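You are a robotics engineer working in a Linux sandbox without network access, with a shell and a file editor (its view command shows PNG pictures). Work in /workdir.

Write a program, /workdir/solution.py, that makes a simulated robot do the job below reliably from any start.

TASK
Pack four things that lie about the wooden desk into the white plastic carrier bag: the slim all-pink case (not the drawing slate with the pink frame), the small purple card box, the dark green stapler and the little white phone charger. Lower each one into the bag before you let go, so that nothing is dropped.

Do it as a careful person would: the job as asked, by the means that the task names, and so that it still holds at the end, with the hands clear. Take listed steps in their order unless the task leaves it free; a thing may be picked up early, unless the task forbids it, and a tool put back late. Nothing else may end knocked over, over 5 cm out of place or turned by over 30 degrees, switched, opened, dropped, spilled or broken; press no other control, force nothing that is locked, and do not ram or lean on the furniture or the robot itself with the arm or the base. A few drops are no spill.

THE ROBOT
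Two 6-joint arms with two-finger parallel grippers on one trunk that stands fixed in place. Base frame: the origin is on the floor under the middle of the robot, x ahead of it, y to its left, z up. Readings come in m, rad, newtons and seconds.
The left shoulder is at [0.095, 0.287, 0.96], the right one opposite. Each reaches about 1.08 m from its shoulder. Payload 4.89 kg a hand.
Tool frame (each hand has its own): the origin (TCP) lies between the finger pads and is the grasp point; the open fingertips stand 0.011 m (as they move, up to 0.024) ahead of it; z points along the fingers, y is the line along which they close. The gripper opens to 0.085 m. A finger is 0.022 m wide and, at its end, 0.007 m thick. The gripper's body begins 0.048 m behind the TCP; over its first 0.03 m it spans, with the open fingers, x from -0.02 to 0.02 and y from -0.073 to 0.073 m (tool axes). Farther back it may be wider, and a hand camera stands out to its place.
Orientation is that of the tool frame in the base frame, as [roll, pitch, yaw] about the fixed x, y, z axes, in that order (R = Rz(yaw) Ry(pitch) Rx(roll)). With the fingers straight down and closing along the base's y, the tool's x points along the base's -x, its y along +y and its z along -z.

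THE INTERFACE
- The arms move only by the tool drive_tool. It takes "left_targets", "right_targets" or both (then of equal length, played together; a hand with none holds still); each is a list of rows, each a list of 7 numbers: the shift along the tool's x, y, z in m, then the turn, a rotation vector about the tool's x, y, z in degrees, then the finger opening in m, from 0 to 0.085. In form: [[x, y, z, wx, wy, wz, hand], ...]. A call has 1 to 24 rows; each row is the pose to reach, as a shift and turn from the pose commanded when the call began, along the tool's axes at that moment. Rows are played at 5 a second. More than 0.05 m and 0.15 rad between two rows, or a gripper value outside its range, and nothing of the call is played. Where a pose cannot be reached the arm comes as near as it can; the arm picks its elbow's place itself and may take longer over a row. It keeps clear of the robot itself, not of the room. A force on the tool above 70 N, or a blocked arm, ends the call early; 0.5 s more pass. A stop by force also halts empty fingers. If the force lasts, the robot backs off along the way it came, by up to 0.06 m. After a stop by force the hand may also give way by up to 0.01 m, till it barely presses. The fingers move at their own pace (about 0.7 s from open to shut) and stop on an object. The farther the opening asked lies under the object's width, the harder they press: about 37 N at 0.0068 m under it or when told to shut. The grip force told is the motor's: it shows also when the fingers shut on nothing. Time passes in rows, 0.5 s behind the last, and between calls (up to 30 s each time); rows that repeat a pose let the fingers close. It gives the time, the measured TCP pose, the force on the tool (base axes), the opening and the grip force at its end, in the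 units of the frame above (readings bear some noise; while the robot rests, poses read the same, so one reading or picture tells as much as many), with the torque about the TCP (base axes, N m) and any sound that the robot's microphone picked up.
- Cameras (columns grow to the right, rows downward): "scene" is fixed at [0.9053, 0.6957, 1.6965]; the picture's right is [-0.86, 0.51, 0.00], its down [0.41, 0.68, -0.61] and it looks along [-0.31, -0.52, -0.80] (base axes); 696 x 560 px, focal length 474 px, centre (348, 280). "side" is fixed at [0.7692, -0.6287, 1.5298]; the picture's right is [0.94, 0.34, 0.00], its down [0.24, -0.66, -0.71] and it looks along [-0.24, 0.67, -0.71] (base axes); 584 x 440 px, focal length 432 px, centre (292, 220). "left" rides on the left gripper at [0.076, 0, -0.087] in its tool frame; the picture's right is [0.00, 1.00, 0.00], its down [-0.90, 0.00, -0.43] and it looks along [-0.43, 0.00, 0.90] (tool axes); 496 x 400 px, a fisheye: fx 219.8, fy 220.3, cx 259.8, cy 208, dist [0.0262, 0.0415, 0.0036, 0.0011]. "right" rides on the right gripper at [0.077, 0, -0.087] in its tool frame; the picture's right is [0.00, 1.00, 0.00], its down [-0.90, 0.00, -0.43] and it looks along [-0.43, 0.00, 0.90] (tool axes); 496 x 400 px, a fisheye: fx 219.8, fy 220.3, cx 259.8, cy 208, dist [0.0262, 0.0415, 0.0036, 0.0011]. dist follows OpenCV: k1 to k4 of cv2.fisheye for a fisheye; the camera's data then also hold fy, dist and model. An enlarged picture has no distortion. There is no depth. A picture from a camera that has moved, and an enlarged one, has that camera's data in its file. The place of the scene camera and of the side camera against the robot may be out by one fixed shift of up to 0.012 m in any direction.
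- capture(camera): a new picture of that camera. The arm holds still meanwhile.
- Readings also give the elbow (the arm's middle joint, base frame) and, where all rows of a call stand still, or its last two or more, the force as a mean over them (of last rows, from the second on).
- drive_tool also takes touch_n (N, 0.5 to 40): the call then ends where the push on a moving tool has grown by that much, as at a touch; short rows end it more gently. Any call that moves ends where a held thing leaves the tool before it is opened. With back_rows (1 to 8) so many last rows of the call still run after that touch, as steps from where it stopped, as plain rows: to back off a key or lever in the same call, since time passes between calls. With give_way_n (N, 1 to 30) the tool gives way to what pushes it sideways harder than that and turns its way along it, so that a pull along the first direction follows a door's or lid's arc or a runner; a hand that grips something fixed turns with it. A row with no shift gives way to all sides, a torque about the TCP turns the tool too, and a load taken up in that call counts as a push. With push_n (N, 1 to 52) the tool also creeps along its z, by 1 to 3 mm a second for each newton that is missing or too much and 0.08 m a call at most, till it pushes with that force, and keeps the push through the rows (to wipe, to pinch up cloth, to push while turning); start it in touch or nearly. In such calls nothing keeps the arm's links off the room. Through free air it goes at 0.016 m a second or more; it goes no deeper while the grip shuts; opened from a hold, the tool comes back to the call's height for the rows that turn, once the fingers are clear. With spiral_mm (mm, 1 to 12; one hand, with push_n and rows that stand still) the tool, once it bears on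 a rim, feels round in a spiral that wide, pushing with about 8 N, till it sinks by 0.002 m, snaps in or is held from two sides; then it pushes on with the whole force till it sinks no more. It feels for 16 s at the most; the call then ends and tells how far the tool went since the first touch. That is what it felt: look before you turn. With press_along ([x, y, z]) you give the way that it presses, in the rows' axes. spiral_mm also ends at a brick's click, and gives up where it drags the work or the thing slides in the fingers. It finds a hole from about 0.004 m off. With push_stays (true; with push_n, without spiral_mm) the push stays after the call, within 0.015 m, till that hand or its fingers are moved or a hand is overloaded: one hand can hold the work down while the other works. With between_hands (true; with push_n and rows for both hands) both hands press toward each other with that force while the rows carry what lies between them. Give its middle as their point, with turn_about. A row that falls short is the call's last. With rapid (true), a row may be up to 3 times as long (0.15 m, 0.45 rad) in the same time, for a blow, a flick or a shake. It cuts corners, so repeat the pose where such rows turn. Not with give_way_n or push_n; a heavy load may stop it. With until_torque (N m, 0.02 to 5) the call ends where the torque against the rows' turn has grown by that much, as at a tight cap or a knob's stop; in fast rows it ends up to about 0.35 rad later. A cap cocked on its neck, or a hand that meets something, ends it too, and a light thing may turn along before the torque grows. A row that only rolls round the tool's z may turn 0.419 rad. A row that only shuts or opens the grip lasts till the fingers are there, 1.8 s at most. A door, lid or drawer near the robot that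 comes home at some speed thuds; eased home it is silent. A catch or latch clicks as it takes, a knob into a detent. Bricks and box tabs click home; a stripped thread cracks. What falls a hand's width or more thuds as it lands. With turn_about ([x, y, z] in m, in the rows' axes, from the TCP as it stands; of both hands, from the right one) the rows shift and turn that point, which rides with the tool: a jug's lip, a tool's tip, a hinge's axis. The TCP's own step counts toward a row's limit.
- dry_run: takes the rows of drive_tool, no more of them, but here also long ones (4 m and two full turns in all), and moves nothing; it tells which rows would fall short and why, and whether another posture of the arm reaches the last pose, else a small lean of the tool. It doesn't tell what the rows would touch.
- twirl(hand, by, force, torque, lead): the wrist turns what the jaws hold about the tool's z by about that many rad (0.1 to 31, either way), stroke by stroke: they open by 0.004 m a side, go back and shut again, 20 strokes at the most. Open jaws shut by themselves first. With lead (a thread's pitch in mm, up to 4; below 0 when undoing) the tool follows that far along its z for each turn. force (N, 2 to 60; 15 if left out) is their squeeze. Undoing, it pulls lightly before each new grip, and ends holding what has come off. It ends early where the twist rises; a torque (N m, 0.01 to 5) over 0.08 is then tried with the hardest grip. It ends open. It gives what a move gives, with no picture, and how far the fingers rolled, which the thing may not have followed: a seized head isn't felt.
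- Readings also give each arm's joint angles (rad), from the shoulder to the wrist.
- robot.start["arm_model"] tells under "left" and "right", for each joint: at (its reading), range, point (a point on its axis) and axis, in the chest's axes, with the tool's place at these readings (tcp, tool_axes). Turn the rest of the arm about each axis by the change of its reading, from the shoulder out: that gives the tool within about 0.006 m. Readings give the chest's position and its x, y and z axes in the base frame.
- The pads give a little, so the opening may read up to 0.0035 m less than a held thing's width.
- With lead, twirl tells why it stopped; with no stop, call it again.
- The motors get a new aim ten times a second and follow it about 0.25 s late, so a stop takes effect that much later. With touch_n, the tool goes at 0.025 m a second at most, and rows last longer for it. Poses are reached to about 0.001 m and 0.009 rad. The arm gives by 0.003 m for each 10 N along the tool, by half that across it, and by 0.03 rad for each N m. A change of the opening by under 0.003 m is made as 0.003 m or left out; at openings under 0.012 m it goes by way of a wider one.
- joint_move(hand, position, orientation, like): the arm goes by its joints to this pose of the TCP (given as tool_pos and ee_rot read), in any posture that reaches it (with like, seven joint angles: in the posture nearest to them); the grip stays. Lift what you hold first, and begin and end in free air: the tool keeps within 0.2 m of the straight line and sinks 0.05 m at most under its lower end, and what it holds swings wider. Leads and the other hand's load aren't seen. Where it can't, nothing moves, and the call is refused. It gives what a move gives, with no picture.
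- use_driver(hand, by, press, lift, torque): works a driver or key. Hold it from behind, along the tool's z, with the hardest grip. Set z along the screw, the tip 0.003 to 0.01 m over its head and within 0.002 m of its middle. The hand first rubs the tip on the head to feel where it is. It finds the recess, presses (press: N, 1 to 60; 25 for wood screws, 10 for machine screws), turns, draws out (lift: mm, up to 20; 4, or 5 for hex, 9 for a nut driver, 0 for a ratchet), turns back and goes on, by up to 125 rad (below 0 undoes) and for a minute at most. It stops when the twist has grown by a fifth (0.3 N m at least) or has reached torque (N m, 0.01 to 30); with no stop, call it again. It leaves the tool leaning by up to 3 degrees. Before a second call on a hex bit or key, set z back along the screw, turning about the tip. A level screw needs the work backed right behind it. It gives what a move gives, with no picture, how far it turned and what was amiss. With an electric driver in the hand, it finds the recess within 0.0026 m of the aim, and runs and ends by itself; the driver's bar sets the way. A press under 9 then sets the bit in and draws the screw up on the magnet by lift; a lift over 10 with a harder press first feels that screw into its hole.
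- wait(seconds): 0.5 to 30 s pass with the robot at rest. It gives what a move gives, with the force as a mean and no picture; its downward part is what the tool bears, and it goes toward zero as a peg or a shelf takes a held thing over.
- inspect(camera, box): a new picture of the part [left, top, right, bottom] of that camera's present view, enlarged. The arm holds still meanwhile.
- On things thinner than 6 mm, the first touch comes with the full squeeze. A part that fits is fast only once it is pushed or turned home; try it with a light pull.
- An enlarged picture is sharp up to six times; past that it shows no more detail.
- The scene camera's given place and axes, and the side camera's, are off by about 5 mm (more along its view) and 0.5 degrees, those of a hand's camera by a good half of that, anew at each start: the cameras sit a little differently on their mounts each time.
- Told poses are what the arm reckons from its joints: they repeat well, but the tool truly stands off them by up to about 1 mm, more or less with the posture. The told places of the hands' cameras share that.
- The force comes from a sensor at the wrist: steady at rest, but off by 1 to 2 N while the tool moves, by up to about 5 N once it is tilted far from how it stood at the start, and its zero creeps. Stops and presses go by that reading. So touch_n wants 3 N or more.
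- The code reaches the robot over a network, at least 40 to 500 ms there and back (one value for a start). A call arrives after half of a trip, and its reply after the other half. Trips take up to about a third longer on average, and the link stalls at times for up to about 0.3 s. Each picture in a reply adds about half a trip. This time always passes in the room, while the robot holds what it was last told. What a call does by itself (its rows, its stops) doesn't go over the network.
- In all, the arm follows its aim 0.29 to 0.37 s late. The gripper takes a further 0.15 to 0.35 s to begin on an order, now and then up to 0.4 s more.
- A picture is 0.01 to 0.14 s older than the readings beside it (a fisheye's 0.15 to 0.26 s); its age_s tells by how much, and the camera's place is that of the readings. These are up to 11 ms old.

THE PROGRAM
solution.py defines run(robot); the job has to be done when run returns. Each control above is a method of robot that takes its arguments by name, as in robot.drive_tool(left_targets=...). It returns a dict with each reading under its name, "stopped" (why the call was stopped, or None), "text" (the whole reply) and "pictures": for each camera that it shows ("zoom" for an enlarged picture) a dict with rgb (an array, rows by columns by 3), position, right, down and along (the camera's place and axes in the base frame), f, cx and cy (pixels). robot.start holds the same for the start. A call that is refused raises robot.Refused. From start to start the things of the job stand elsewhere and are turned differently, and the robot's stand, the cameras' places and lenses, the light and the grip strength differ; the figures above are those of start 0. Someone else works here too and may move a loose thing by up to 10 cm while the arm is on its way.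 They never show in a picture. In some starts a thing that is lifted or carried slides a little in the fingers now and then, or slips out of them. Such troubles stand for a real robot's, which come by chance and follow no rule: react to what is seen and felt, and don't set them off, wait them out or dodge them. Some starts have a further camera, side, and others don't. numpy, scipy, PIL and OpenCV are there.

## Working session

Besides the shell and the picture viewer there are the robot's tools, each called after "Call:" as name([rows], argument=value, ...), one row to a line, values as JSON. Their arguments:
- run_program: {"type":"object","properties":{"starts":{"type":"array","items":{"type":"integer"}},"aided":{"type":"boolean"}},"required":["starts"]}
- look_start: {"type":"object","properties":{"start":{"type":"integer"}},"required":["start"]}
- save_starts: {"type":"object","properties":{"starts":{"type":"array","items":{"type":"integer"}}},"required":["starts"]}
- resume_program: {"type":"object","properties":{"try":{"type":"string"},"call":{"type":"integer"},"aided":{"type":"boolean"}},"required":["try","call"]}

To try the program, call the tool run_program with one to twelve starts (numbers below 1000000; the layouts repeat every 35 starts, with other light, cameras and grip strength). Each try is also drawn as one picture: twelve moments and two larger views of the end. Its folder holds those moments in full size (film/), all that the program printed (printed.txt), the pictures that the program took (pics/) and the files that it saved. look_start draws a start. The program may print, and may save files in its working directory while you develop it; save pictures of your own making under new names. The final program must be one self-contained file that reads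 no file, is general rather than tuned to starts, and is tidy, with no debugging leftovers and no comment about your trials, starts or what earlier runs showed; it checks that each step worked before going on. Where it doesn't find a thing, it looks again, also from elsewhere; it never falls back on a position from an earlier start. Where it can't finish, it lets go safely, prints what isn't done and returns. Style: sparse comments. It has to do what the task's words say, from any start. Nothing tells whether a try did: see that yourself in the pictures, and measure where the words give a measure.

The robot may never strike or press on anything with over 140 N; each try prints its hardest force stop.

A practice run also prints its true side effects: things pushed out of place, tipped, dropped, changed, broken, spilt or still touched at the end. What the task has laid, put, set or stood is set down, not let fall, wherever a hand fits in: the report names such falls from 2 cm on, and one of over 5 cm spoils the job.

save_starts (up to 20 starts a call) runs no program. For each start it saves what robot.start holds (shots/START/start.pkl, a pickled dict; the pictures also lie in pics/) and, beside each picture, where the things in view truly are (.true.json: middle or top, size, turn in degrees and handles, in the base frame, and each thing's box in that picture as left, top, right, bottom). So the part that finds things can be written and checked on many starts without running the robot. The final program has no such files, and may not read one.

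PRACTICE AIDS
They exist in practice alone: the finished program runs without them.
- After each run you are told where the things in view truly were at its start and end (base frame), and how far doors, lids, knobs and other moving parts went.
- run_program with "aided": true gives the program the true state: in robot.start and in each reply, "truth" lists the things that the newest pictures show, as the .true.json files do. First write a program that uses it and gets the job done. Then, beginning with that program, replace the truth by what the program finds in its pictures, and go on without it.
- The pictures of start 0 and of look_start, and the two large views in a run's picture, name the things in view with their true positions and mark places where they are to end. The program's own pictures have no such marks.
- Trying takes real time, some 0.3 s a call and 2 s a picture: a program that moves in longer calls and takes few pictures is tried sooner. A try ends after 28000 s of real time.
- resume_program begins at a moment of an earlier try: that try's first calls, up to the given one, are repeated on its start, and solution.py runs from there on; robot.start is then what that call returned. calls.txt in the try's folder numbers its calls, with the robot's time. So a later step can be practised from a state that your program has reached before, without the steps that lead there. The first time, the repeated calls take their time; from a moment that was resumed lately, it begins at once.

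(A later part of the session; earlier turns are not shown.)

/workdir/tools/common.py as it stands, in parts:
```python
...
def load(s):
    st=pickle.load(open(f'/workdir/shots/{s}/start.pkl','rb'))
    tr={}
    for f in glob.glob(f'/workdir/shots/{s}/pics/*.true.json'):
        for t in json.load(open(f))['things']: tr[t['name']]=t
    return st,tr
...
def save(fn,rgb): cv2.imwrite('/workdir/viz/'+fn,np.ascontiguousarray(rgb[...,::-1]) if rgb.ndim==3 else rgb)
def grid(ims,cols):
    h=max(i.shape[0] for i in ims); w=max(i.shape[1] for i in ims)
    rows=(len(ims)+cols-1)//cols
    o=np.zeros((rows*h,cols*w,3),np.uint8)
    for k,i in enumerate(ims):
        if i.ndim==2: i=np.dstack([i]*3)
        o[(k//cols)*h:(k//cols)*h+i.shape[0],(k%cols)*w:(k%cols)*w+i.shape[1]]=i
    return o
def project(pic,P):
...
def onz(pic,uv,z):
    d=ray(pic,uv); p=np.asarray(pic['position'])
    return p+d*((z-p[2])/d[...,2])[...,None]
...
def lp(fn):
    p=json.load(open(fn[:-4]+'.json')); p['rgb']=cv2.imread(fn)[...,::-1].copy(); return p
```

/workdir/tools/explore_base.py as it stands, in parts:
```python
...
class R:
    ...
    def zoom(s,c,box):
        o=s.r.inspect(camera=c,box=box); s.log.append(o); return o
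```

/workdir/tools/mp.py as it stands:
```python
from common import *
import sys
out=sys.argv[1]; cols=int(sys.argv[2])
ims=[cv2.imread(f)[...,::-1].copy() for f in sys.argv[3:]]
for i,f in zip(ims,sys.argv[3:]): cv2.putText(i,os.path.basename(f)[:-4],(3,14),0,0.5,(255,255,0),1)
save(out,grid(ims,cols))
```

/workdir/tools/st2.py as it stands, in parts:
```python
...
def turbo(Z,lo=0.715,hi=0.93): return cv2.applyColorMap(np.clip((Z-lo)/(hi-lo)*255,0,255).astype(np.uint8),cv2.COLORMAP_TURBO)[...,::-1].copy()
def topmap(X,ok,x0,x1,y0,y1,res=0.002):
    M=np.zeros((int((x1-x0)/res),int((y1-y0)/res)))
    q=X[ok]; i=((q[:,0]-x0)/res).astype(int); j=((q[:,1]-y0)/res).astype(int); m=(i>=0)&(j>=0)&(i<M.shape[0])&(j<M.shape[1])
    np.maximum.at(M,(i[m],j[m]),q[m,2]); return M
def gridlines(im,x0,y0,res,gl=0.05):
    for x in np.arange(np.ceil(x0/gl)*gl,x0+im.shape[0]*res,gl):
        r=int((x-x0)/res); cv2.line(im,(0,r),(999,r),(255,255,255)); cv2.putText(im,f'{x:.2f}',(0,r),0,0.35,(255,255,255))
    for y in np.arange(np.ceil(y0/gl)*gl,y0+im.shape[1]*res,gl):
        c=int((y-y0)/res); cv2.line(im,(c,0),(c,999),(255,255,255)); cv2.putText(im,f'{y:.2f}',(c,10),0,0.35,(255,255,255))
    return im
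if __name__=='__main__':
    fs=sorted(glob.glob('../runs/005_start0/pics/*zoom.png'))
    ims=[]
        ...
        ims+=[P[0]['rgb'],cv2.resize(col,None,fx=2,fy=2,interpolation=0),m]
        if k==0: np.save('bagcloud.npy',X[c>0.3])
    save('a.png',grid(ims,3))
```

Call:
run_program(starts=[0], aided=true)

```text
start 0: the program ran to its end; ended at 144 s after 71 calls; force stops 0; side effects: none; picture: runs/007_start0/film.png
truly, at the start (base frame, m): toy harmonica case middle [0.578, -0.18, 0.738], turned -90.0 degrees; white carrier bag middle [0.646, 0.032, 0.778]; card box middle [0.765, 0.543, 0.76], turned -18.0 degrees; stapler middle [0.626, 0.407, 0.762], turned 106.0 degrees; phone charger middle [0.723, -0.269, 0.736], turned -85.0 degrees; green stapler arm middle [0.625, 0.41, 0.783], turned to -0.0 degrees (shut 0.0, open 6.0); computer mouse middle [0.735, 0.365, 0.769], turned 70.0 degrees; laptop lid middle [0.711, 0.45, 0.747], turned to -0.0 degrees (shut 0.0, open 125.0); laptop middle [0.715, 0.45, 0.733], turned -87.0 degrees
truly, at the end (base frame, m): toy harmonica case middle [0.61, 0.011, 0.76], turned 0.0 degrees; white carrier bag middle [0.646, 0.032, 0.777]; card box middle [0.613, 0.02, 0.74], turned 0.0 degrees; stapler middle [0.626, 0.407, 0.762], turned 106.0 degrees; phone charger middle [0.723, -0.269, 0.736], turned -85.0 degrees; green stapler arm middle [0.625, 0.41, 0.783], turned to -0.0 degrees (shut 0.0, open 6.0); laptop lid middle [0.711, 0.45, 0.747], turned to -0.0 degrees (shut 0.0, open 125.0); computer mouse middle [0.735, 0.365, 0.769], turned 70.0 degrees; eraser middle [0.81, -0.255, 0.805], turned -75.0 degrees; laptop middle [0.715, 0.45, 0.733], turned -87.0 degrees; drawing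 slate middle [0.665, -0.195, 0.733], turned -82.0 degrees; upper mini drawer middle [0.844, -0.265, 0.812], slid to 0.0 (shut 0.0, open 0.105); grey writing pad middle [0.65, -0.141, 0.726], turned -90.0 degrees; mini drawer chest middle [0.85, -0.265, 0.792], turned -90.0 degrees; lower mini drawer middle [0.844, -0.265, 0.749], slid to 0.0 (shut 0.0, open 0.105); enamel mug middle [0.806, -0.147, 0.765], turned -150.0 degrees
truly, parts that move: green stapler arm turns from 0 (shut) to 6 (open) degrees: -0 at the start, -0 to -0 on the way, -0 at the end; laptop lid turns from 0 (shut) to 125 (open) degrees: -0 at the start, -0 to -0 on the way, -0 at the end; upper mini drawer slides from 0 (shut) to 105 (open) mm: 0 at the start, 0 to 0 on the way, 0 at the end; lower mini drawer slides from 0 (shut) to 105 (open) mm: 0 at the start, 0 to 0 on the way, 0 at the end; keyboard tray slides from 0 (shut) to 240 (open) mm: 0 at the start, 0 to 0 on the way, 0 at the end; top desk drawer slides from 0 (shut) to 292 (open) mm: 0 at the start, 0 to 0 on the way, 0 at the end
.032, 0.777] [[0.788, 0.014, 0.741], [0.687, 0.163, 0.777], [0.493, 0.1, 0.826], [0.633, -0.111, 0.801]] 0.918
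r [0.5867, 0.0117, 0.8077] w 0.0361 t 107.6 [0.646, 0.032, 0.777] [[0.788, 0.014, 0.741], [0.687, 0.163, 0.777], [0.493, 0.1, 0.826], [0.633, -0.111, 0.801]] 0.918
r [0.5872, 0.0118, 0.7875] w 0.0361 t 109.4 [0.646, 0.032, 0.777] [[0.788, 0.014, 0.741], [0.687, 0.163, 0.777], [0.493, 0.101, 0.826], [0.633, -0.111, 0.801]] 0.918
STOP stopped in row 1 (right hand): the force on the tool changed
r [0.5874, 0.0119, 0.7771] w 0.0361 t 111.3 [0.646, 0.032, 0.777] [[0.788, 0.014, 0.741], [0.687, 0.163, 0.777], [0.493, 0.1, 0.826], [0.632, -0.111, 0.8]] 0.918
expected 0.7752315275300175
r [0.5874, 0.0118, 0.7773] w 0.0468 t 113.7 [0.646, 0.032, 0.777] [[0.788, 0.014, 0.741], [0.686, 0.163, 0.777], [0.492, 0.1, 0.826], [0.633, -0.111, 0.801]] 0.918
r [0.5865, 0.0117, 0.7951] w 0.0468 t 115.2 [0.646, 0.032, 0.777] [[0.788, 0.014, 0.741], [0.686, 0.163, 0.777], [0.492, 0.1, 0.826], [0.633, -0.111, 0.801]] 0.918
r [0.5863, 0.0115, 0.825] w 0.0468 t 116.9 [0.646, 0.032, 0.777] [[0.788, 0.014, 0.741], [0.686, 0.163, 0.777], [0.492, 0.1, 0.826], [0.633, -0.111, 0.801]] 0.918
r [0.5861, 0.0116, 0.8553] w 0.0468 t 118.6 [0.646, 0.032, 0.777] [[0.788, 0.015, 0.741], [0.686, 0.164, 0.777], [0.492, 0.1, 0.826], [0.633, -0.111, 0.801]] 0.918
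r [0.5864, 0.0115, 0.8852] w 0.0468 t 120.3 [0.646, 0.032, 0.777] [[0.788, 0.015, 0.741], [0.686, 0.164, 0.777], [0.492, 0.1, 0.826], [0.633, -0.111, 0.801]] 0.918
r [0.5861, 0.0118, 0.9152] w 0.0468 t 122.0 [0.646, 0.032, 0.777] [[0.788, 0.015, 0.741], [0.686, 0.164, 0.777], [0.492, 0.1, 0.826], [0.633, -0.111, 0.801]] 0.918
r [0.586, 0.0119, 0.9452] w 0.0468 t 123.7 [0.646, 0.032, 0.777] [[0.788, 0.015, 0.741], [0.686, 0.164, 0.777], [0.492, 0.1, 0.826], [0.633, -0.111, 0.801]] 0.918
r [0.5862, 0.0116, 0.9747] w 0.0468 t 125.4 [0.646, 0.032, 0.777] [[0.788, 0.015, 0.741], [0.686, 0.164, 0.777], [0.492, 0.1, 0.826], [0.633, -0.111, 0.801]] 0.918
r [0.6796, 0.0246, 1.0797] w 0.0468 t 127.3 [0.646, 0.032, 0.777] [[0.788, 0.015, 0.741], [0.686, 0.164, 0.777], [0.492, 0.1, 0.826], [0.633, -0.111, 0.801]] 0.918
r [0.6797, 0.0249, 1.0797] w 0.0468 t 140.2 [0.646, 0.032, 0.777] [[0.788, 0.015, 0.741], [0.686, 0.164, 0.777], [0.492, 0.1, 0.826], [0.633, -0.111, 0.801]] 0.918
r [0.5796, -0.3304, 1.0493] w 0.0848 t 143.3 [0.646, 0.032, 0.777] [[0.788, 0.015, 0.741], [0.686, 0.164, 0.777], [0.492, 0.1, 0.826], [0.633, -0.111, 0.801]] 0.918
```

```bash
cd /workdir; d=$(ls -d runs/* | tail -1); cut -c1-200 $d/printed.txt | tr -d ',' | sed 's/0\././g'; cd tools; python3 mp.py a.png 4 $(ls ../$d/pics/*.png | grep -v 000_ | grep -v side)
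```

```text
l [.5799 .4498 1.0502] w .0851 t 1.6 [.646 .032 .778] [[.788 .014 .741] [.687 .163 .778] [.487 .105 .821] [.576 -.095 .771]] .915
r [.5799 -.3303 1.0506] w .0851 t 4.2 [.646 .032 .778] [[.788 .014 .741] [.687 .163 .778] [.487 .105 .821] [.576 -.095 .771]] .915
===== card box [.765 .543 .753] -.3141592653589793
l [.7653 .5426 .9416] w .0764 t 6.5 [.646 .032 .778] [[.788 .014 .741] [.687 .163 .778] [.487 .105 .821] [.576 -.095 .771]] .915
l [.7654 .5429 .8319] w .0764 t 8.3 [.646 .032 .778] [[.788 .014 .741] [.687 .163 .778] [.487 .105 .821] [.576 -.095 .771]] .915
l [.7659 .5431 .8016] w .0764 t 1.3 [.646 .032 .778] [[.788 .014 .741] [.687 .163 .778] [.487 .105 .821] [.576 -.095 .771]] .915
l [.7655 .5429 .7722] w .0764 t 12.6 [.646 .032 .778] [[.788 .014 .741] [.687 .163 .778] [.487 .105 .821] [.576 -.095 .771]] .915
l [.7655 .5429 .7717] w .0599 t 15.2 [.646 .032 .778] [[.788 .014 .741] [.687 .163 .778] [.487 .105 .821] [.576 -.095 .771]] .915
l [.7651 .5432 .9747] w .0599 t 17.6 [.646 .032 .778] [[.788 .014 .741] [.687 .163 .778] [.487 .105 .821] [.576 -.095 .771]] .915
l [.6123 .0193 .9748] w .0599 t 22.3 [.646 .032 .778] [[.788 .014 .741] [.687 .163 .778] [.487 .105 .821] [.576 -.095 .771]] .915
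l [.6126 .0198 .9418] w .0599 t 24.8 [.646 .032 .778] [[.788 .014 .741] [.687 .163 .778] [.487 .105 .821] [.576 -.095 .771]] .915
l [.6129 .0196 .922] w .0599 t 26.6 [.646 .032 .778] [[.788 .014 .741] [.687 .163 .778] [.487 .105 .821] [.576 -.095 .771]] .915
l [.6125 .0198 .9023] w .0599 t 28.3 [.646 .032 .778] [[.788 .014 .741] [.687 .163 .778] [.487 .105 .821] [.576 -.095 .771]] .915
l [.6129 .0196 .8819] w .0599 t 3.0 [.646 .032 .778] [[.788 .014 .741] [.687 .163 .778] [.487 .105 .821] [.576 -.095 .771]] .915
l [.6128 .0197 .8621] w .0599 t 31.7 [.646 .032 .778] [[.788 .014 .741] [.687 .163 .778] [.487 .105 .821] [.576 -.095 .771]] .915
l [.613 .0197 .8422] w .0599 t 33.4 [.646 .032 .778] [[.788 .014 .741] [.687 .163 .778] [.487 .105 .821] [.576 -.095 .771]] .915
l [.6131 .0196 .8222] w .0599 t 35.1 [.646 .032 .778] [[.788 .014 .741] [.687 .163 .778] [.488 .105 .821] [.576 -.095 .771]] .915
l [.6131 .0197 .8025] w .0599 t 36.8 [.646 .032 .778] [[.788 .014 .741] [.687 .163 .778] [.487 .105 .821] [.576 -.095 .771]] .915
l [.6131 .0198 .7822] w .0599 t 38.5 [.646 .032 .778] [[.788 .014 .741] [.687 .163 .778] [.488 .105 .821] [.576 -.095 .771]] .915
l [.6133 .0195 .7617] w .0599 t 4.2 [.646 .032 .778] [[.788 .014 .741] [.687 .163 .778] [.488 .105 .821] [.576 -.095 .771]] .915
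STOP stopped in row 1 (left hand): the force on the tool changed 
l [.6133 .0197 .7505] w .0599 t 42.0 [.646 .032 .777] [[.788 .014 .741] [.687 .163 .777] [.493 .101 .826] [.633 -.11 .801]] .918
expected .7498360698358247
l [.6131 .0198 .7504] w .068 t 44.4 [.646 .032 .777] [[.788 .014 .741] [.687 .163 .777] [.493 .101 .826] [.633 -.11 .801]] .918
l [.6113 .0196 .7698] w .068 t 45.9 [.646 .032 .777] [[.788 .014 .741] [.687 .163 .777] [.493 .1 .826] [.633 -.111 .801]] .918
l [.6111 .0198 .7996] w .068 t 47.5 [.646 .032 .777] [[.788 .014 .741] [.687 .163 .777] [.493 .1 .826] [.633 -.11 .801]] .918
l [.6111 .0198 .8294] w .068 t 49.2 [.646 .032 .777] [[.788 .014 .741] [.687 .163 .777] [.493 .1 .826] [.633 -.111 .801]] .918
l [.6112 .0198 .8595] w .068 t 5.9 [.646 .032 .777] [[.788 .014 .741] [.687 .163 .777] [.493 .1 .826] [.633 -.111 .801]] .918
l [.6109 .02 .8896] w .068 t 52.6 [.646 .032 .777] [[.788 .014 .741] [.687 .163 .777] [.493 .1 .826] [.633 -.111 .801]] .918
l [.6109 .02 .92] w .068 t 54.4 [.646 .032 .777] [[.788 .014 .741] [.687 .163 .777] [.493 .1 .826] [.633 -.111 .801]] .918
l [.6113 .0197 .9492] w .068 t 56.1 [.646 .032 .777] [[.788 .014 .741] [.687 .163 .777] [.493 .1 .826] [.633 -.111 .801]] .918
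l [.6795 .0248 1.0798] w .068 t 58.0 [.646 .032 .777] [[.788 .014 .741] [.687 .163 .777] [.493 .1 .826] [.633 -.111 .801]] .918
l [.6794 .025 1.0797] w .068 t 7.9 [.646 .032 .777] [[.788 .014 .741] [.687 .163 .777] [.493 .1 .826] [.633 -.111 .801]] .918
l [.5779 .4502 1.0502] w .0851 t 74.3 [.646 .032 .777] [[.788 .014 .741] [.687 .163 .777] [.493 .1 .826] [.633 -.111 .801]] .918
===== toy harmonica case [ .578      -.152       .73318536] -1.5707963267948966
r [.5777 -.1563 .9259] w .0552 t 77.8 [.646 .032 .777] [[.788 .014 .741] [.687 .163 .777] [.493 .1 .826] [.633 -.111 .801]] .918
r [.5785 -.1562 .8157] w .0552 t 79.5 [.646 .032 .777] [[.788 .014 .741] [.687 .163 .777] [.493 .1 .826] [.633 -.111 .801]] .918
r [.5786 -.157 .7861] w .0552 t 81.5 [.646 .032 .777] [[.788 .014 .741] [.687 .163 .777] [.493 .1 .826] [.633 -.111 .801]] .918
r [.5785 -.157 .7559] w .0552 t 83.8 [.646 .032 .777] [[.788 .014 .741] [.687 .163 .777] [.493 .1 .826] [.633 -.111 .801]] .918
r [.5785 -.157 .7559] w .0361 t 86.4 [.646 .032 .777] [[.788 .014 .741] [.687 .163 .777] [.493 .1 .826] [.633 -.111 .801]] .918
r [.5777 -.1569 .9755] w .0361 t 88.8 [.646 .032 .777] [[.788 .014 .741] [.687 .163 .777] [.493 .1 .826] [.633 -.111 .801]] .918
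r [.587 .012 .9754] w .0361 t 92.9 [.646 .032 .777] [[.788 .014 .741] [.687 .163 .777] [.493 .1 .826] [.633 -.111 .801]] .918
r [.5867 .0119 .9474] w .0361 t 95.3 [.646 .032 .777] [[.788 .014 .741] [.687 .163 .777] [.493 .1 .826] [.633 -.111 .801]] .918
r [.5866 .0117 .9277] w .0361 t 97.0 [.646 .032 .777] [[.788 .014 .741] [.687 .163 .777] [.493 .1 .826] [.633 -.111 .801]] .918
r [.5869 .0117 .9081] w .0361 t 98.7 [.646 .032 .777] [[.788 .014 .741] [.687 .163 .777] [.493 .1 .826] [.633 -.111 .801]] .918
r [.5868 .0117 .8876] w .0361 t 10.7 [.646 .032 .777] [[.788 .014 .741] [.687 .163 .777] [.493 .1 .826] [.633 -.111 .801]] .918
r [.5871 .0117 .8679] w .0361 t 102.3 [.646 .032 .777] [[.788 .014 .741] [.687 .163 .777] [.493 .1 .826] [.633 -.111 .801]] .918
r [.5869 .0118 .8477] w .0361 t 104.2 [.646 .032 .777] [[.788 .014 .741] [.687 .163 .777] [.493 .1 .826] [.633 -.111 .801]] .918
r [.5871 .0117 .8278] w .0361 t 105.9 [.646 .032 .777] [[.788 .014 .741] [.687 .163 .777] [.493 .1 .826] [.633 -.111 .801]] .918
r [.5867 .0117 .8077] w .0361 t 107.6 [.646 .032 .777] [[.788 .014 .741] [.687 .163 .777] [.493 .1 .826] [.633 -.111 .801]] .918
r [.5872 .0118 .7875] w .0361 t 109.4 [.646 .032 .777] [[.788 .014 .741] [.687 .163 .777] [.493 .101 .826] [.633 -.111 .801]] .918
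STOP stopped in row 1 (right hand): the force on the tool changed
r [.5874 .0119 .7771] w .0361 t 111.3 [.646 .032 .777] [[.788 .014 .741] [.687 .163 .777] [.493 .1 .826] [.632 -.111 .8]] .918
expected .7752315275300175
r [.5874 .0118 .7773] w .0468 t 113.7 [.646 .032 .777] [[.788 .014 .741] [.686 .163 .777] [.492 .1 .826] [.633 -.111 .801]] .918
r [.5865 .0117 .7951] w .0468 t 115.2 [.646 .032 .777] [[.788 .014 .741] [.686 .163 .777] [.492 .1 .826] [.633 -.111 .801]] .918
r [.5863 .0115 .825] w .0468 t 116.9 [.646 .032 .777] [[.788 .014 .741] [.686 .163 .777] [.492 .1 .826] [.633 -.111 .801]] .918
r [.5861 .0116 .8553] w .0468 t 118.6 [.646 .032 .777] [[.788 .015 .741] [.686 .164 .777] [.492 .1 .826] [.633 -.111 .801]] .918
r [.5864 .0115 .8852] w .0468 t 12.3 [.646 .032 .777] [[.788 .015 .741] [.686 .164 .777] [.492 .1 .826] [.633 -.111 .801]] .918
r [.5861 .0118 .9152] w .0468 t 122.0 [.646 .032 .777] [[.788 .015 .741] [.686 .164 .777] [.492 .1 .826] [.633 -.111 .801]] .918
r [.586 .0119 .9452] w .0468 t 123.7 [.646 .032 .777] [[.788 .015 .741] [.686 .164 .777] [.492 .1 .826] [.633 -.111 .801]] .918
r [.5862 .0116 .9747] w .0468 t 125.4 [.646 .032 .777] [[.788 .015 .741] [.686 .164 .777] [.492 .1 .826] [.633 -.111 .801]] .918
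r [.6796 .0246 1.0797] w .0468 t 127.3 [.646 .032 .777] [[.788 .015 .741] [.686 .164 .777] [.492 .1 .826] [.633 -.111 .801]] .918
r [.6797 .0249 1.0797] w .0468 t 14.2 [.646 .032 .777] [[.788 .015 .741] [.686 .164 .777] [.492 .1 .826] [.633 -.111 .801]] .918
r [.5796 -.3304 1.0493] w .0848 t 143.3 [.646 .032 .777] [[.788 .015 .741] [.686 .164 .777] [.492 .1 .826] [.633 -.111 .801]] .918
```

View /workdir/viz/a.png

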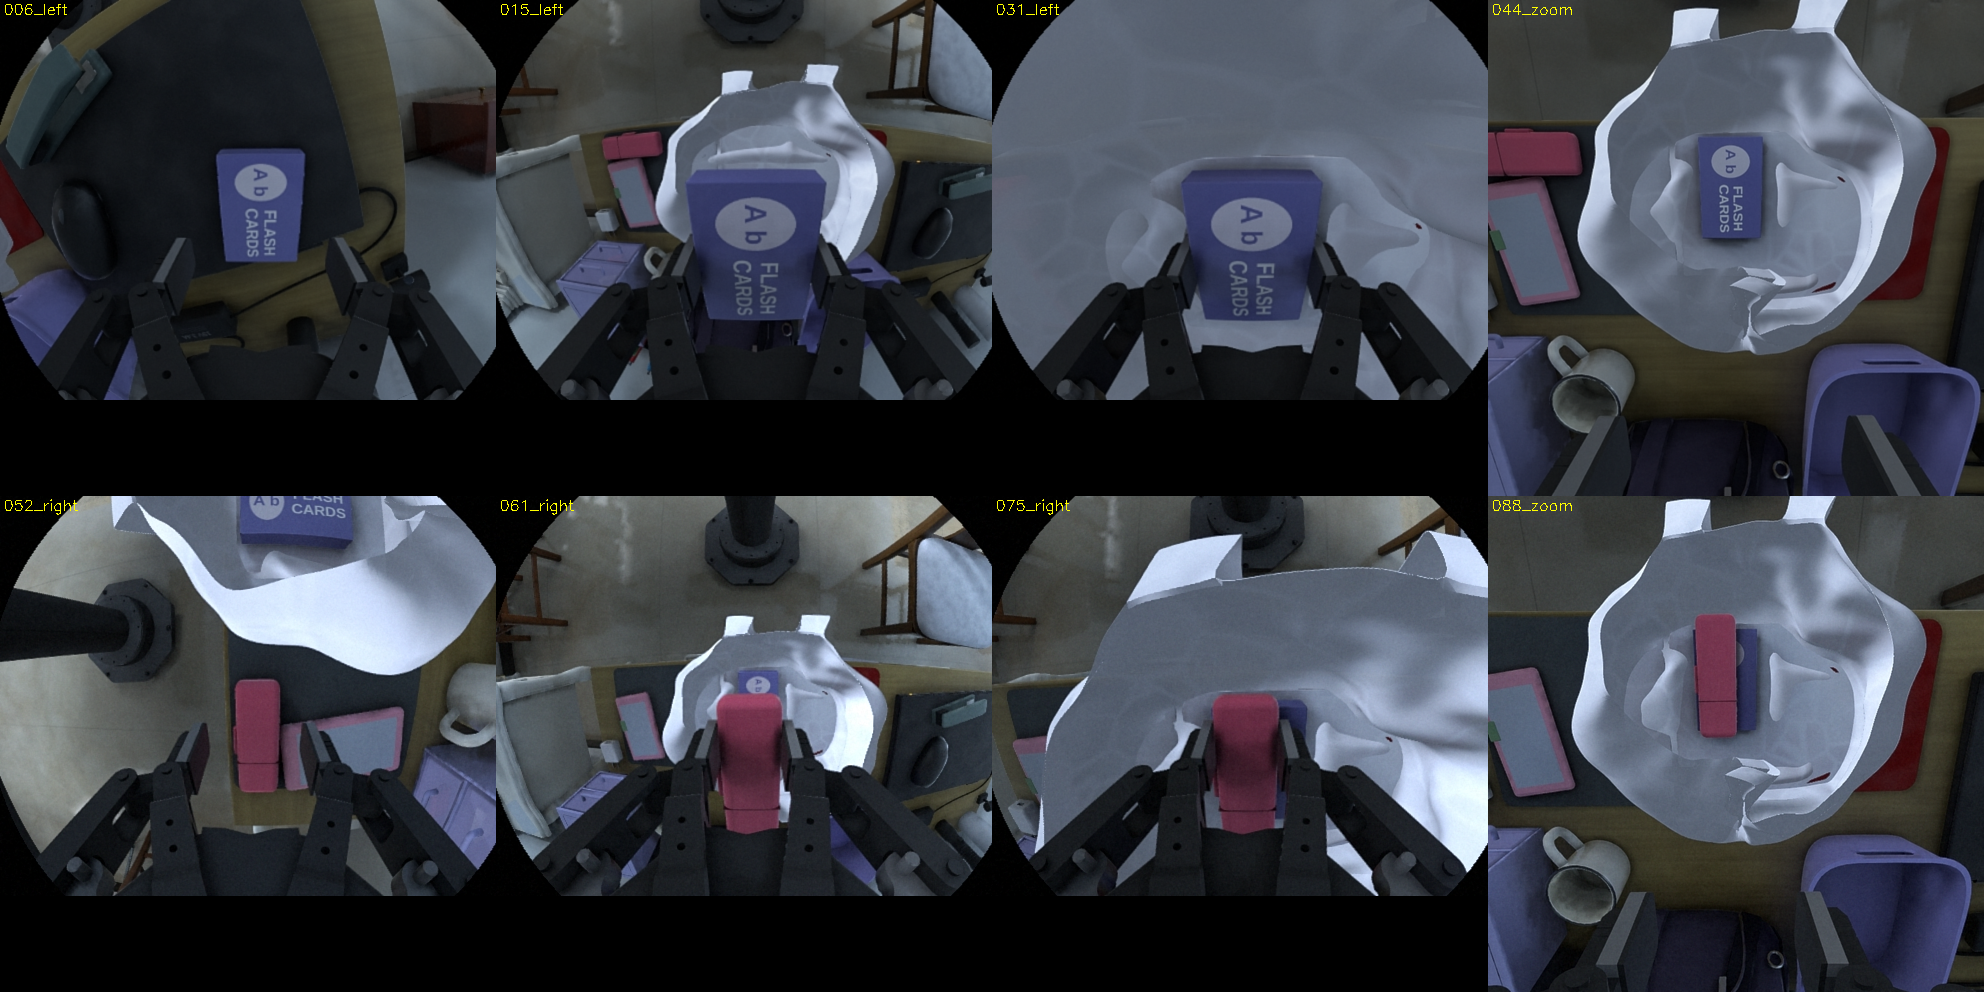

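```bash
cd /workdir/tools; cat > st3.py <<'E'
from common import *
from st2 import turbo, topmap, gridlines
import time
def blur(a,s): return cv2.GaussianBlur(a,(0,0),s)
def halve(p):
    q=dict(p); q['rgb']=cv2.resize(p['rgb'].astype(np.float32),None,fx=.5,fy=.5,interpolation=cv2.INTER_AREA)
    for k in('f','cx','cy'): q[k]=p[k]/2
    return q
def texture(p,s1=0.6,s2=2.5):
    g=np.sqrt(p['rgb'].mean(2)+4)
    h=blur(g,s1)-blur(g,s2)
    n=np.percentile(np.abs(h),40)+1e-4
    return h/np.sqrt(blur(h*h,1.5)+(3*n)**2)
def sgm(C,p1,p2,g):
    S=np.zeros_like(C)
    for axis in (0,1):
        c=np.swapaxes(C,0,axis); s=np.swapaxes(S,0,axis); gg=np.swapaxes(g,0,axis)
        for order in (range(c.shape[0]),range(c.shape[0]-1,-1,-1)):
            L=None
            for i in order:
                if L is None: L=c[i].copy()
                else:
                    L-=L.min(1,keepdims=True)
                    m=np.minimum(L,np.maximum(p2/(1+np.abs(gg[i]-gg[j])*6),2*p1)[:,None])
                    m[:,1:]=np.minimum(m[:,1:],L[:,:-1]+p1); m[:,:-1]=np.minimum(m[:,:-1],L[:,1:]+p1)
                    L=c[i]+m
                s[i]+=L; j=i
    return S
def homog(r,p,z):
    H,W=r['rgb'].shape[:2]
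    src=np.array([[0,0],[W,0],[W,H],[0,H]],np.float32)*0.5+np.array([W,H],np.float32)/4
    dst=project(p,onz(r,src+.5,z))-.5
    return cv2.getPerspectiveTransform(src,dst.astype(np.float32))
def stereo(P,zs,win=1.5,p1=0.25,p2=6.0):
    P=[halve(p) for p in P]
    r=P[0]; H,W=r['rgb'].shape[:2]
    F=[texture(p) for p in P]; a=F[0]; aa=blur(a*a,win)
    C=np.empty((H,W,len(zs)),np.float32)
    for i,z in enumerate(zs):
        cs=[]
        for p,f in zip(P[1:],F[1:]):
            b=cv2.warpPerspective(f,homog(r,p,z),(W,H),flags=cv2.INTER_LINEAR|cv2.WARP_INVERSE_MAP)
            cs.append(2*blur(a*b,win)/(aa+blur(b*b,win)+0.12))
        cs=np.array(cs)
        C[...,i]=1-(cs.sum(0)-0.75*cs.min(0))/(len(cs)-0.75)
    g=blur(np.sqrt(r['rgb'].mean(2)+4),0.7)
    S=sgm(C,p1,p2,g); k=S.argmin(2)
    conf=1-np.take_along_axis(C,k[...,None],2)[...,0]
    kk=k.astype(np.int16); cv2.filterSpeckles(kk,-1,60,2)
    conf[kk<0]=-1
    uv=np.dstack(np.meshgrid((np.arange(W)+.5),(np.arange(H)+.5)))
    return onz(r,uv,zs[k]),conf
if __name__=='__main__':
    fs=sorted(glob.glob('../runs/005_start0/pics/*zoom.png'))
    S6=pickle.load(open('../runs/006_start6/sets.pkl','rb')); S1=pickle.load(open('../runs/006_start1/sets.pkl','rb'))
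    G=lambda S,t,i=0:[s for s in S if s['tag']==t][i]['pics']
    sets=[([lp(f) for f in fs[:5]],0.94),(G(S6,'bag'),0.94),(G(S6,'bag',3),0.94),([lp(f) for f in fs[5:10]],0.88),(G(S1,'toy harmonica case'),0.88),(G(S6,'stapler'),.88)]
    ims=[]
    for k,(P,hi) in enumerate(sets):
        t=time.time(); zs=np.arange(0.705,hi,0.004 if hi>.9 else 0.003); X,c=stereo(P,zs); print(time.time()-t)
        col=turbo(X[...,2],hi=hi); col[c<0.45]//=2; col[c<-.5]=0
        ims+=[P[0]['rgb'],cv2.resize(col,None,fx=2,fy=2,interpolation=0)]
        if k==0: np.save('bagcloud.npy',np.c_[X[c>-.5],c[c>-.5],halve(P[0])['rgb'][c>-.5]])
    save('a.png',cv2.resize(grid(ims,4),None,fx=.8,fy=.8,interpolation=cv2.INTER_AREA))
E
python3 st3.py
```

```text
0.443479061126709
0.3882155418395996
0.3472580909729004
0.368408203125
0.38706302642822266
0.37636709213256836
```

View /workdir/viz/a.png

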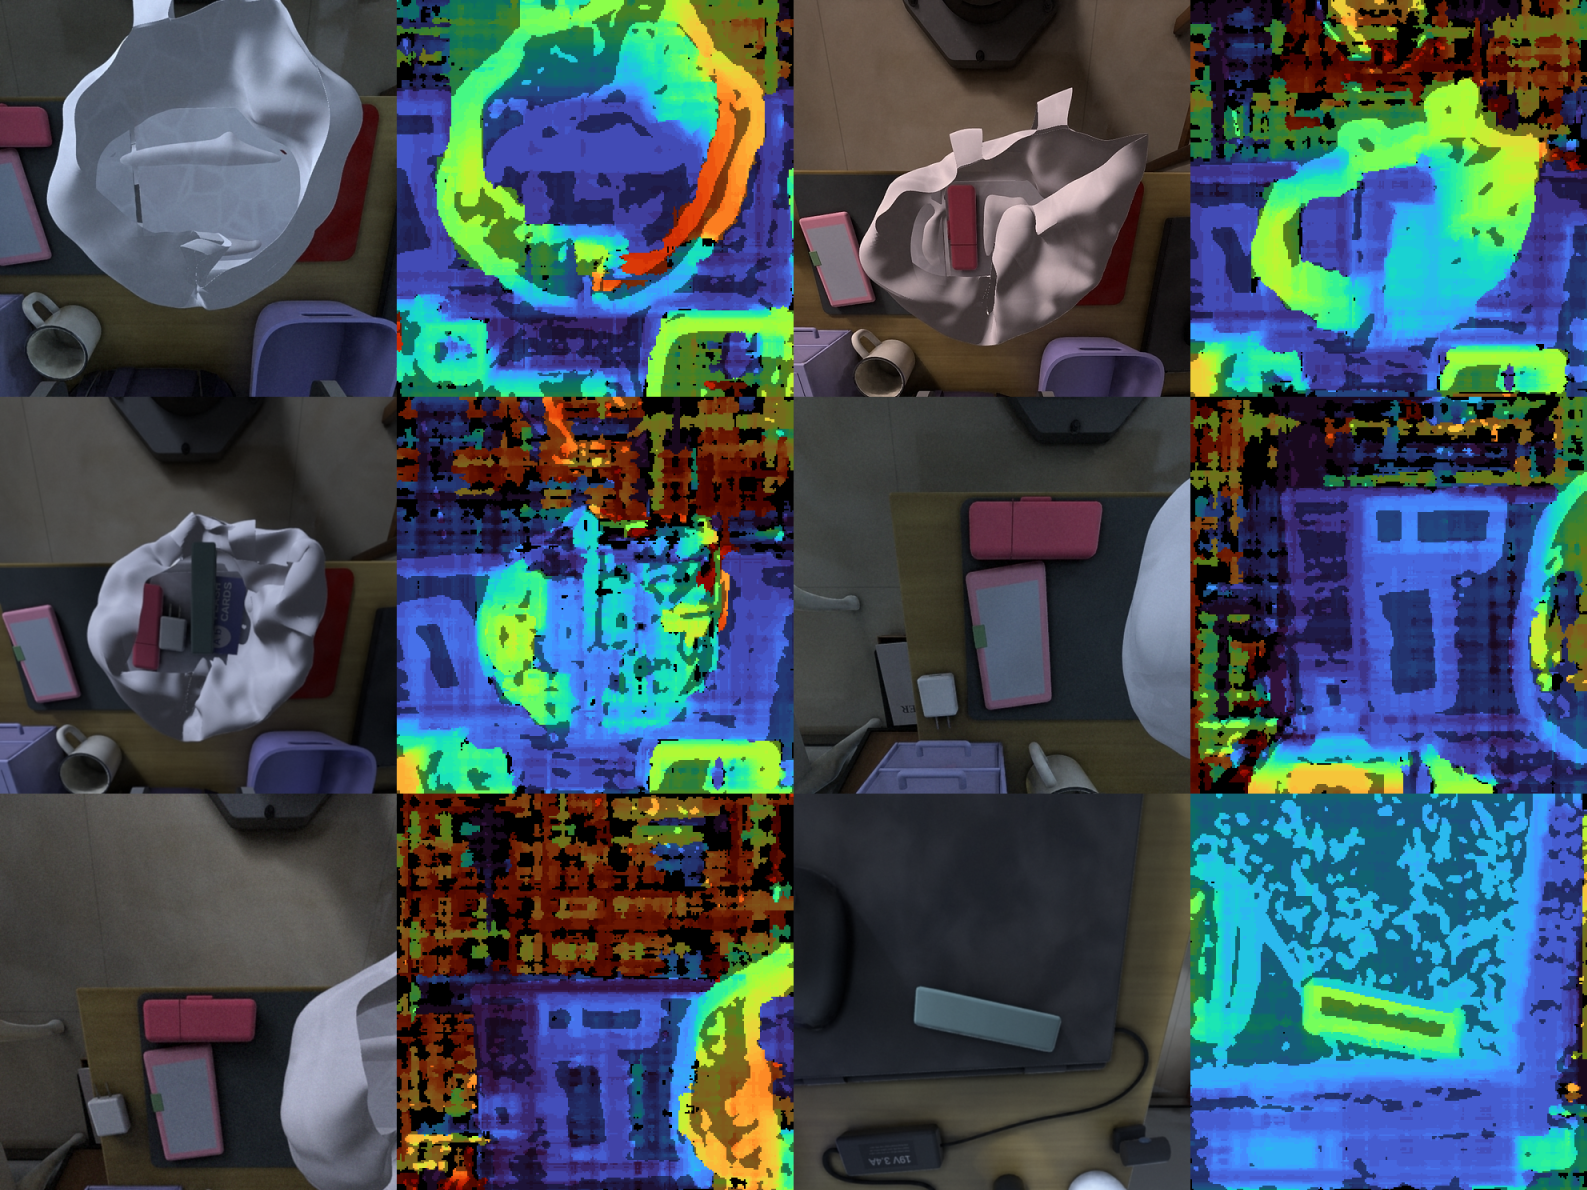

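```bash
cd /workdir/tools; cat > clr.py <<'E'
from common import *
from st2 import turbo, topmap, gridlines
from scipy.spatial.transform import Rotation as Rot
import itertools
C=np.load('bagcloud.npy'); ok=(C[:,3]>0.4)&(C[:,4:].min(1)>90)&(np.hypot(C[:,0]-.63,C[:,1]-.03)<.16)&(C[:,2]>0.745)
Q=C[ok,:3]; _,i=np.unique((Q/0.004).astype(int),axis=0,return_index=True); Q=Q[i]; print(len(Q))
def parts(w):
    # x forward, y closing, z up from the finger tips
    B=[]
    for s in(1,-1):
        for (x0,x1,y0,y1,z0,z1) in [(-.011,.011,w/2,w/2+.007,0,.006),(-.011,.011,w/2,w/2+.014,.006,.04),(-.019,.019,0,w/2+.032,.04,.06),(-.019,.019,0,(w/2+.032+.069)/2,.06,.08),(-.019,.019,0,.069,.08,.115)]:
            B.append([[x0,min(s*y0,s*y1),z0],[x1,max(s*y0,s*y1),z1]])
    B+=[[[-.038,-.027,.122],[.038,.027,.2]],[[-.027,-.038,.122],[.027,.038,.2]],[[.03,-.015,.105],[.055,.015,.145]],[[-.1,-.013,.105],[-.038,.013,.14]]]
    return np.array(B)
def clear(o,yaw,roll,w,L,pitch=0,off=0,lift=0.003,detail=False):
    F=(Rot.from_euler('z',yaw)*Rot.from_euler('x',roll)).as_matrix(); q=(Q-o)@F
    B=parts(w+0.008); Rp=Rot.from_euler('y',pitch).as_matrix()
    cs=np.array([[[b[i][0],b[j][1],b[k][2]] for i,j,k in itertools.product((0,1),repeat=3)] for b in B])@Rp.T+[off,0,lift]
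    B=np.stack([cs.min(1),cs.max(1)],1); B=np.concatenate([B,[[[-L/2,-w/2,0],[L/2,w/2,.02]]]]); B[:,1,2]=9
    d=np.linalg.norm(np.maximum(np.maximum(B[:,None,0]-q,q-B[:,None,1]),0),axis=2)
    d=np.sort(d,1)[:,2]
    return np.array([d[:5].min(),d[5:10].min(),d[10:12].min(),d[12],d[13],d[14]])*1000
print('       +yknuckle -yknuckle body box cam obj')
print('007 card',clear([.613,.02,.73],0,0,.06,.09).round()); print('007 case',clear([.61,.012,.75],0,0,.039,.105,.2,-.028).round())
print('006 case',clear([.62,-.012,.73],0,0,.039,.105,.26,-.028).round()); print('004 card',clear([.625,.062,.73],0,0,.06,.09).round())
for name,w,L,pitch,off,lift in [('card',.06,.09,0,0,.003),('case',.039,.105,.2,-.028,.005),('stapler',.03,.118,0,0,.02),('charger',.034,.056,-.15,0,.004)]:
  for z in(.73,.75):
    print(name,z)
    for y in np.arange(-.04,.1,.015):
        best=max(((clear([x,y,z+abs(np.sin(r))*w/2],np.radians(a),r,w,L,pitch,off,lift).min(),x,a,r) for x in np.arange(.59,.66,.01) for a in(-30,-15,0,15,30) for r in(-.3,-.15,0,.15,.3)))
        print(f'  y {y:.3f} clr {best[0]:.0f} x {best[1]:.2f} yaw {best[2]} roll {best[3]}',clear([best[1],y,z+abs(np.sin(best[3]))*w/2],np.radians(best[2]),best[3],w,L,pitch,off,lift).round())
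M=topmap(Q,np.ones(len(Q),bool),.47,.79,-.14,.18,0.004); m=turbo(M,hi=.94); m[M==0]=0
save('a.png',gridlines(cv2.resize(m,(640,640),interpolation=0),.47,-.14,0.32/640,0.02))
E
time python3 clr.py
```

```text
2132
       +yknuckle -yknuckle body box cam obj
007 card [14.  7. 27. 20. 17. 12.]
007 case [23.  9. 23. 28. 42. 10.]
006 case [27.  0. 16.  5. 26.  0.]
004 card [ 0. 25.  0.  0. 19.  0.]
card 0.73
  y -0.040 clr 0 x 0.66 yaw 30 roll 0.3 [ 0.  0. 25. 20.  7.  0.]
  y -0.025 clr 7 x 0.60 yaw 0 roll -0.3 [ 8.  7. 33. 23. 18.  9.]
  y -0.010 clr 10 x 0.59 yaw 0 roll -0.15 [24. 10. 47. 36. 19. 17.]
  y 0.005 clr 11 x 0.59 yaw 0 roll 0 [19. 11. 38. 32. 17. 11.]
  y 0.020 clr 13 x 0.61 yaw -30 roll 0.15 [29. 14. 33. 17. 19. 13.]
  y 0.035 clr 15 x 0.61 yaw -15 roll 0.15 [23. 24. 38. 29. 19. 15.]
  y 0.050 clr 12 x 0.62 yaw -15 roll 0.3 [27. 20. 32. 26. 18. 12.]
  y 0.065 clr 7 x 0.62 yaw -15 roll 0.3 [14. 28. 34. 26. 20.  7.]
  y 0.080 clr 2 x 0.62 yaw -15 roll 0.3 [ 2. 32. 28. 26.  7.  3.]
  y 0.095 clr 0 x 0.66 yaw 30 roll 0.3 [ 0.  0.  0. 24. 32.  0.]
card 0.75
  y -0.040 clr 0 x 0.66 yaw 30 roll 0.3 [ 0.  0. 44. 39. 26.  0.]
  y -0.025 clr 4 x 0.59 yaw -30 roll -0.3 [ 9.  4. 25. 40. 33.  7.]
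  y -0.010 clr 13 x 0.59 yaw 15 roll -0.3 [14. 13. 34. 36. 37. 14.]
  y 0.005 clr 14 x 0.59 yaw 15 roll -0.15 [14. 14. 40. 39. 39. 20.]
  y 0.020 clr 14 x 0.61 yaw -30 roll 0.15 [28. 18. 49. 35. 30. 14.]
  y 0.035 clr 16 x 0.61 yaw -15 roll 0.15 [20. 26. 38. 39. 38. 16.]
  y 0.050 clr 13 x 0.62 yaw -30 roll 0.3 [20. 34. 43. 41. 18. 13.]
  y 0.065 clr 7 x 0.62 yaw -15 roll 0.3 [ 8. 31. 29. 31. 28.  7.]
  y 0.080 clr 0 x 0.66 yaw 30 roll 0.3 [ 0.  0.  0. 16. 39.  0.]
  y 0.095 clr 0 x 0.66 yaw 30 roll 0.3 [ 0.  0.  0. 26. 32.  0.]
case 0.73
  y -0.040 clr 0 x 0.66 yaw 30 roll 0.3 [ 0.  0. 14.  5. 11.  0.]
  y -0.025 clr 8 x 0.60 yaw 0 roll -0.3 [10.  8. 26. 23. 22. 14.]
  y -0.010 clr 12 x 0.60 yaw 30 roll -0.3 [12. 13. 27. 30. 24. 18.]
  y 0.005 clr 11 x 0.60 yaw 0 roll 0 [15. 11. 27. 20. 24. 15.]
  y 0.020 clr 11 x 0.61 yaw 0 roll 0 [12. 11. 19. 20. 24. 11.]
  y 0.035 clr 10 x 0.61 yaw -15 roll 0.3 [15. 11. 16. 16. 22. 10.]
  y 0.050 clr 5 x 0.61 yaw 0 roll 0.3 [ 5. 10. 24. 20. 21.  9.]
  y 0.065 clr 4 x 0.62 yaw -15 roll 0.3 [13. 26. 26. 18. 21.  4.]
  y 0.080 clr 1 x 0.63 yaw 0 roll 0.3 [ 1. 20.  1.  2. 27.  1.]
  y 0.095 clr 0 x 0.66 yaw 30 roll 0.3 [ 0.  0.  0. 17. 31.  0.]
case 0.75
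  y -0.040 clr 0 x 0.66 yaw 30 roll 0.3 [ 0.  0. 32. 24. 30.  0.]
  y -0.025 clr 7 x 0.60 yaw 0 roll -0.3 [15.  7. 28. 26. 41. 13.]
  y -0.010 clr 15 x 0.60 yaw 30 roll -0.3 [19. 15. 31. 34. 43. 18.]
  y 0.005 clr 16 x 0.59 yaw 30 roll -0.15 [16. 21. 36. 40. 45. 17.]
  y 0.020 clr 12 x 0.61 yaw 30 roll -0.15 [12. 18. 16. 17. 45. 12.]
  y 0.035 clr 12 x 0.61 yaw 30 roll 0 [12. 16. 15. 13. 46. 12.]
  y 0.050 clr 10 x 0.61 yaw 0 roll 0.3 [10. 14. 29. 29. 41. 10.]
  y 0.065 clr 6 x 0.62 yaw 0 roll 0.3 [ 9. 18. 12. 20. 42.  6.]
  y 0.080 clr 0 x 0.66 yaw 30 roll 0.3 [ 0.  0.  0.  9. 39.  0.]
  y 0.095 clr 0 x 0.66 yaw 30 roll 0.3 [ 0.  0.  0. 18. 31.  0.]
stapler 0.73
  y -0.040 clr 2 x 0.59 yaw 0 roll -0.3 [24.  2. 50. 38. 29.  5.]
  y -0.025 clr 12 x 0.59 yaw 0 roll -0.3 [12. 17. 37. 33. 29. 15.]
  y -0.010 clr 14 x 0.59 yaw 0 roll -0.15 [24. 14. 49. 38. 33. 18.]
  y 0.005 clr 15 x 0.60 yaw 30 roll -0.15 [21. 15. 38. 33. 35. 19.]
  y 0.020 clr 15 x 0.59 yaw 15 roll 0 [22. 15. 44. 37. 34. 19.]
  y 0.035 clr 13 x 0.60 yaw 30 roll 0 [13. 20. 28. 20. 34. 16.]
  y 0.050 clr 9 x 0.60 yaw 30 roll 0.15 [15. 13. 28. 13. 38.  9.]
  y 0.065 clr 4 x 0.61 yaw 15 roll 0.3 [14. 11. 23. 13. 35.  4.]
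  y 0.080 clr 0 x 0.66 yaw 30 roll 0.3 [ 0.  0.  0. 12. 41.  0.]
  y 0.095 clr 0 x 0.66 yaw 30 roll 0.3 [ 0.  0.  0. 24. 32.  0.]
stapler 0.75
  y -0.040 clr 4 x 0.60 yaw 0 roll -0.3 [26.  5. 42. 35. 49.  4.]
  y -0.025 clr 11 x 0.59 yaw 0 roll -0.3 [17. 20. 43. 34. 49. 11.]
  y -0.010 clr 17 x 0.59 yaw 0 roll -0.15 [26. 19. 50. 40. 53. 17.]
  y 0.005 clr 19 x 0.59 yaw 0 roll 0 [34. 19. 53. 46. 54. 19.]
  y 0.020 clr 20 x 0.59 yaw 30 roll 0 [26. 23. 44. 37. 56. 20.]
  y 0.035 clr 16 x 0.59 yaw 30 roll 0.15 [28. 20. 45. 29. 60. 16.]
  y 0.050 clr 9 x 0.60 yaw 30 roll 0.3 [26.  9. 30. 13. 61.  9.]
  y 0.065 clr 5 x 0.61 yaw 15 roll 0.3 [ 9. 17. 23.  8. 53.  5.]
  y 0.080 clr 0 x 0.66 yaw 30 roll 0.3 [ 0.  0.  0. 15. 39.  0.]
  y 0.095 clr 0 x 0.66 yaw 30 roll 0.3 [ 0.  0.  0. 26. 32.  0.]
charger 0.73
  y -0.040 clr 2 x 0.60 yaw -30 roll -0.3 [ 7.  2. 26. 21.  6. 10.]
  y -0.025 clr 6 x 0.59 yaw 30 roll -0.3 [ 6.  6. 18. 59.  7. 26.]
  y -0.010 clr 9 x 0.61 yaw -30 roll -0.15 [ 9. 17. 28. 26.  9. 21.]
  y 0.005 clr 11 x 0.62 yaw -30 roll 0 [16. 17. 35. 24. 11. 20.]
  y 0.020 clr 14 x 0.63 yaw -30 roll 0.15 [20. 20. 33. 24. 14. 14.]
  y 0.035 clr 10 x 0.63 yaw -30 roll 0.3 [27. 20. 35. 23. 10. 15.]
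  y 0.050 clr 10 x 0.64 yaw -15 roll 0.3 [20. 14. 30. 24. 11. 10.]
  y 0.065 clr 9 x 0.64 yaw -15 roll 0.3 [ 9. 24. 31. 23. 10. 14.]
  y 0.080 clr 3 x 0.63 yaw 0 roll 0.3 [ 3. 23. 27. 15.  7. 21.]
  y 0.095 clr 0 x 0.66 yaw 30 roll 0.3 [ 0.  0.  0.  4. 47.  0.]
charger 0.75
  y -0.040 clr 4 x 0.60 yaw -30 roll -0.3 [10.  4. 31. 38. 24.  9.]
  y -0.025 clr 10 x 0.60 yaw -15 roll -0.3 [12. 10. 38. 34. 19. 22.]
  y -0.010 clr 16 x 0.60 yaw -30 roll -0.15 [17. 17. 40. 45. 16. 27.]
  y 0.005 clr 18 x 0.59 yaw 30 roll -0.15 [18. 21. 45. 51. 25. 39.]
  y 0.020 clr 20 x 0.60 yaw 0 roll 0 [20. 26. 44. 42. 22. 26.]
  y 0.035 clr 22 x 0.61 yaw -15 roll 0.15 [22. 24. 42. 49. 22. 34.]
  y 0.050 clr 19 x 0.61 yaw -15 roll 0.3 [26. 23. 43. 51. 19. 27.]
  y 0.065 clr 14 x 0.61 yaw 15 roll 0.3 [14. 18. 41. 23. 20. 20.]
  y 0.080 clr 3 x 0.60 yaw 15 roll 0.3 [ 3. 33. 29. 28. 19.  4.]
  y 0.095 clr 0 x 0.66 yaw 30 roll 0.3 [ 0.  0.  0.  4. 47.  0.]
real	0m39.788s
user	0m28.543s
sys	0m10.860s
```

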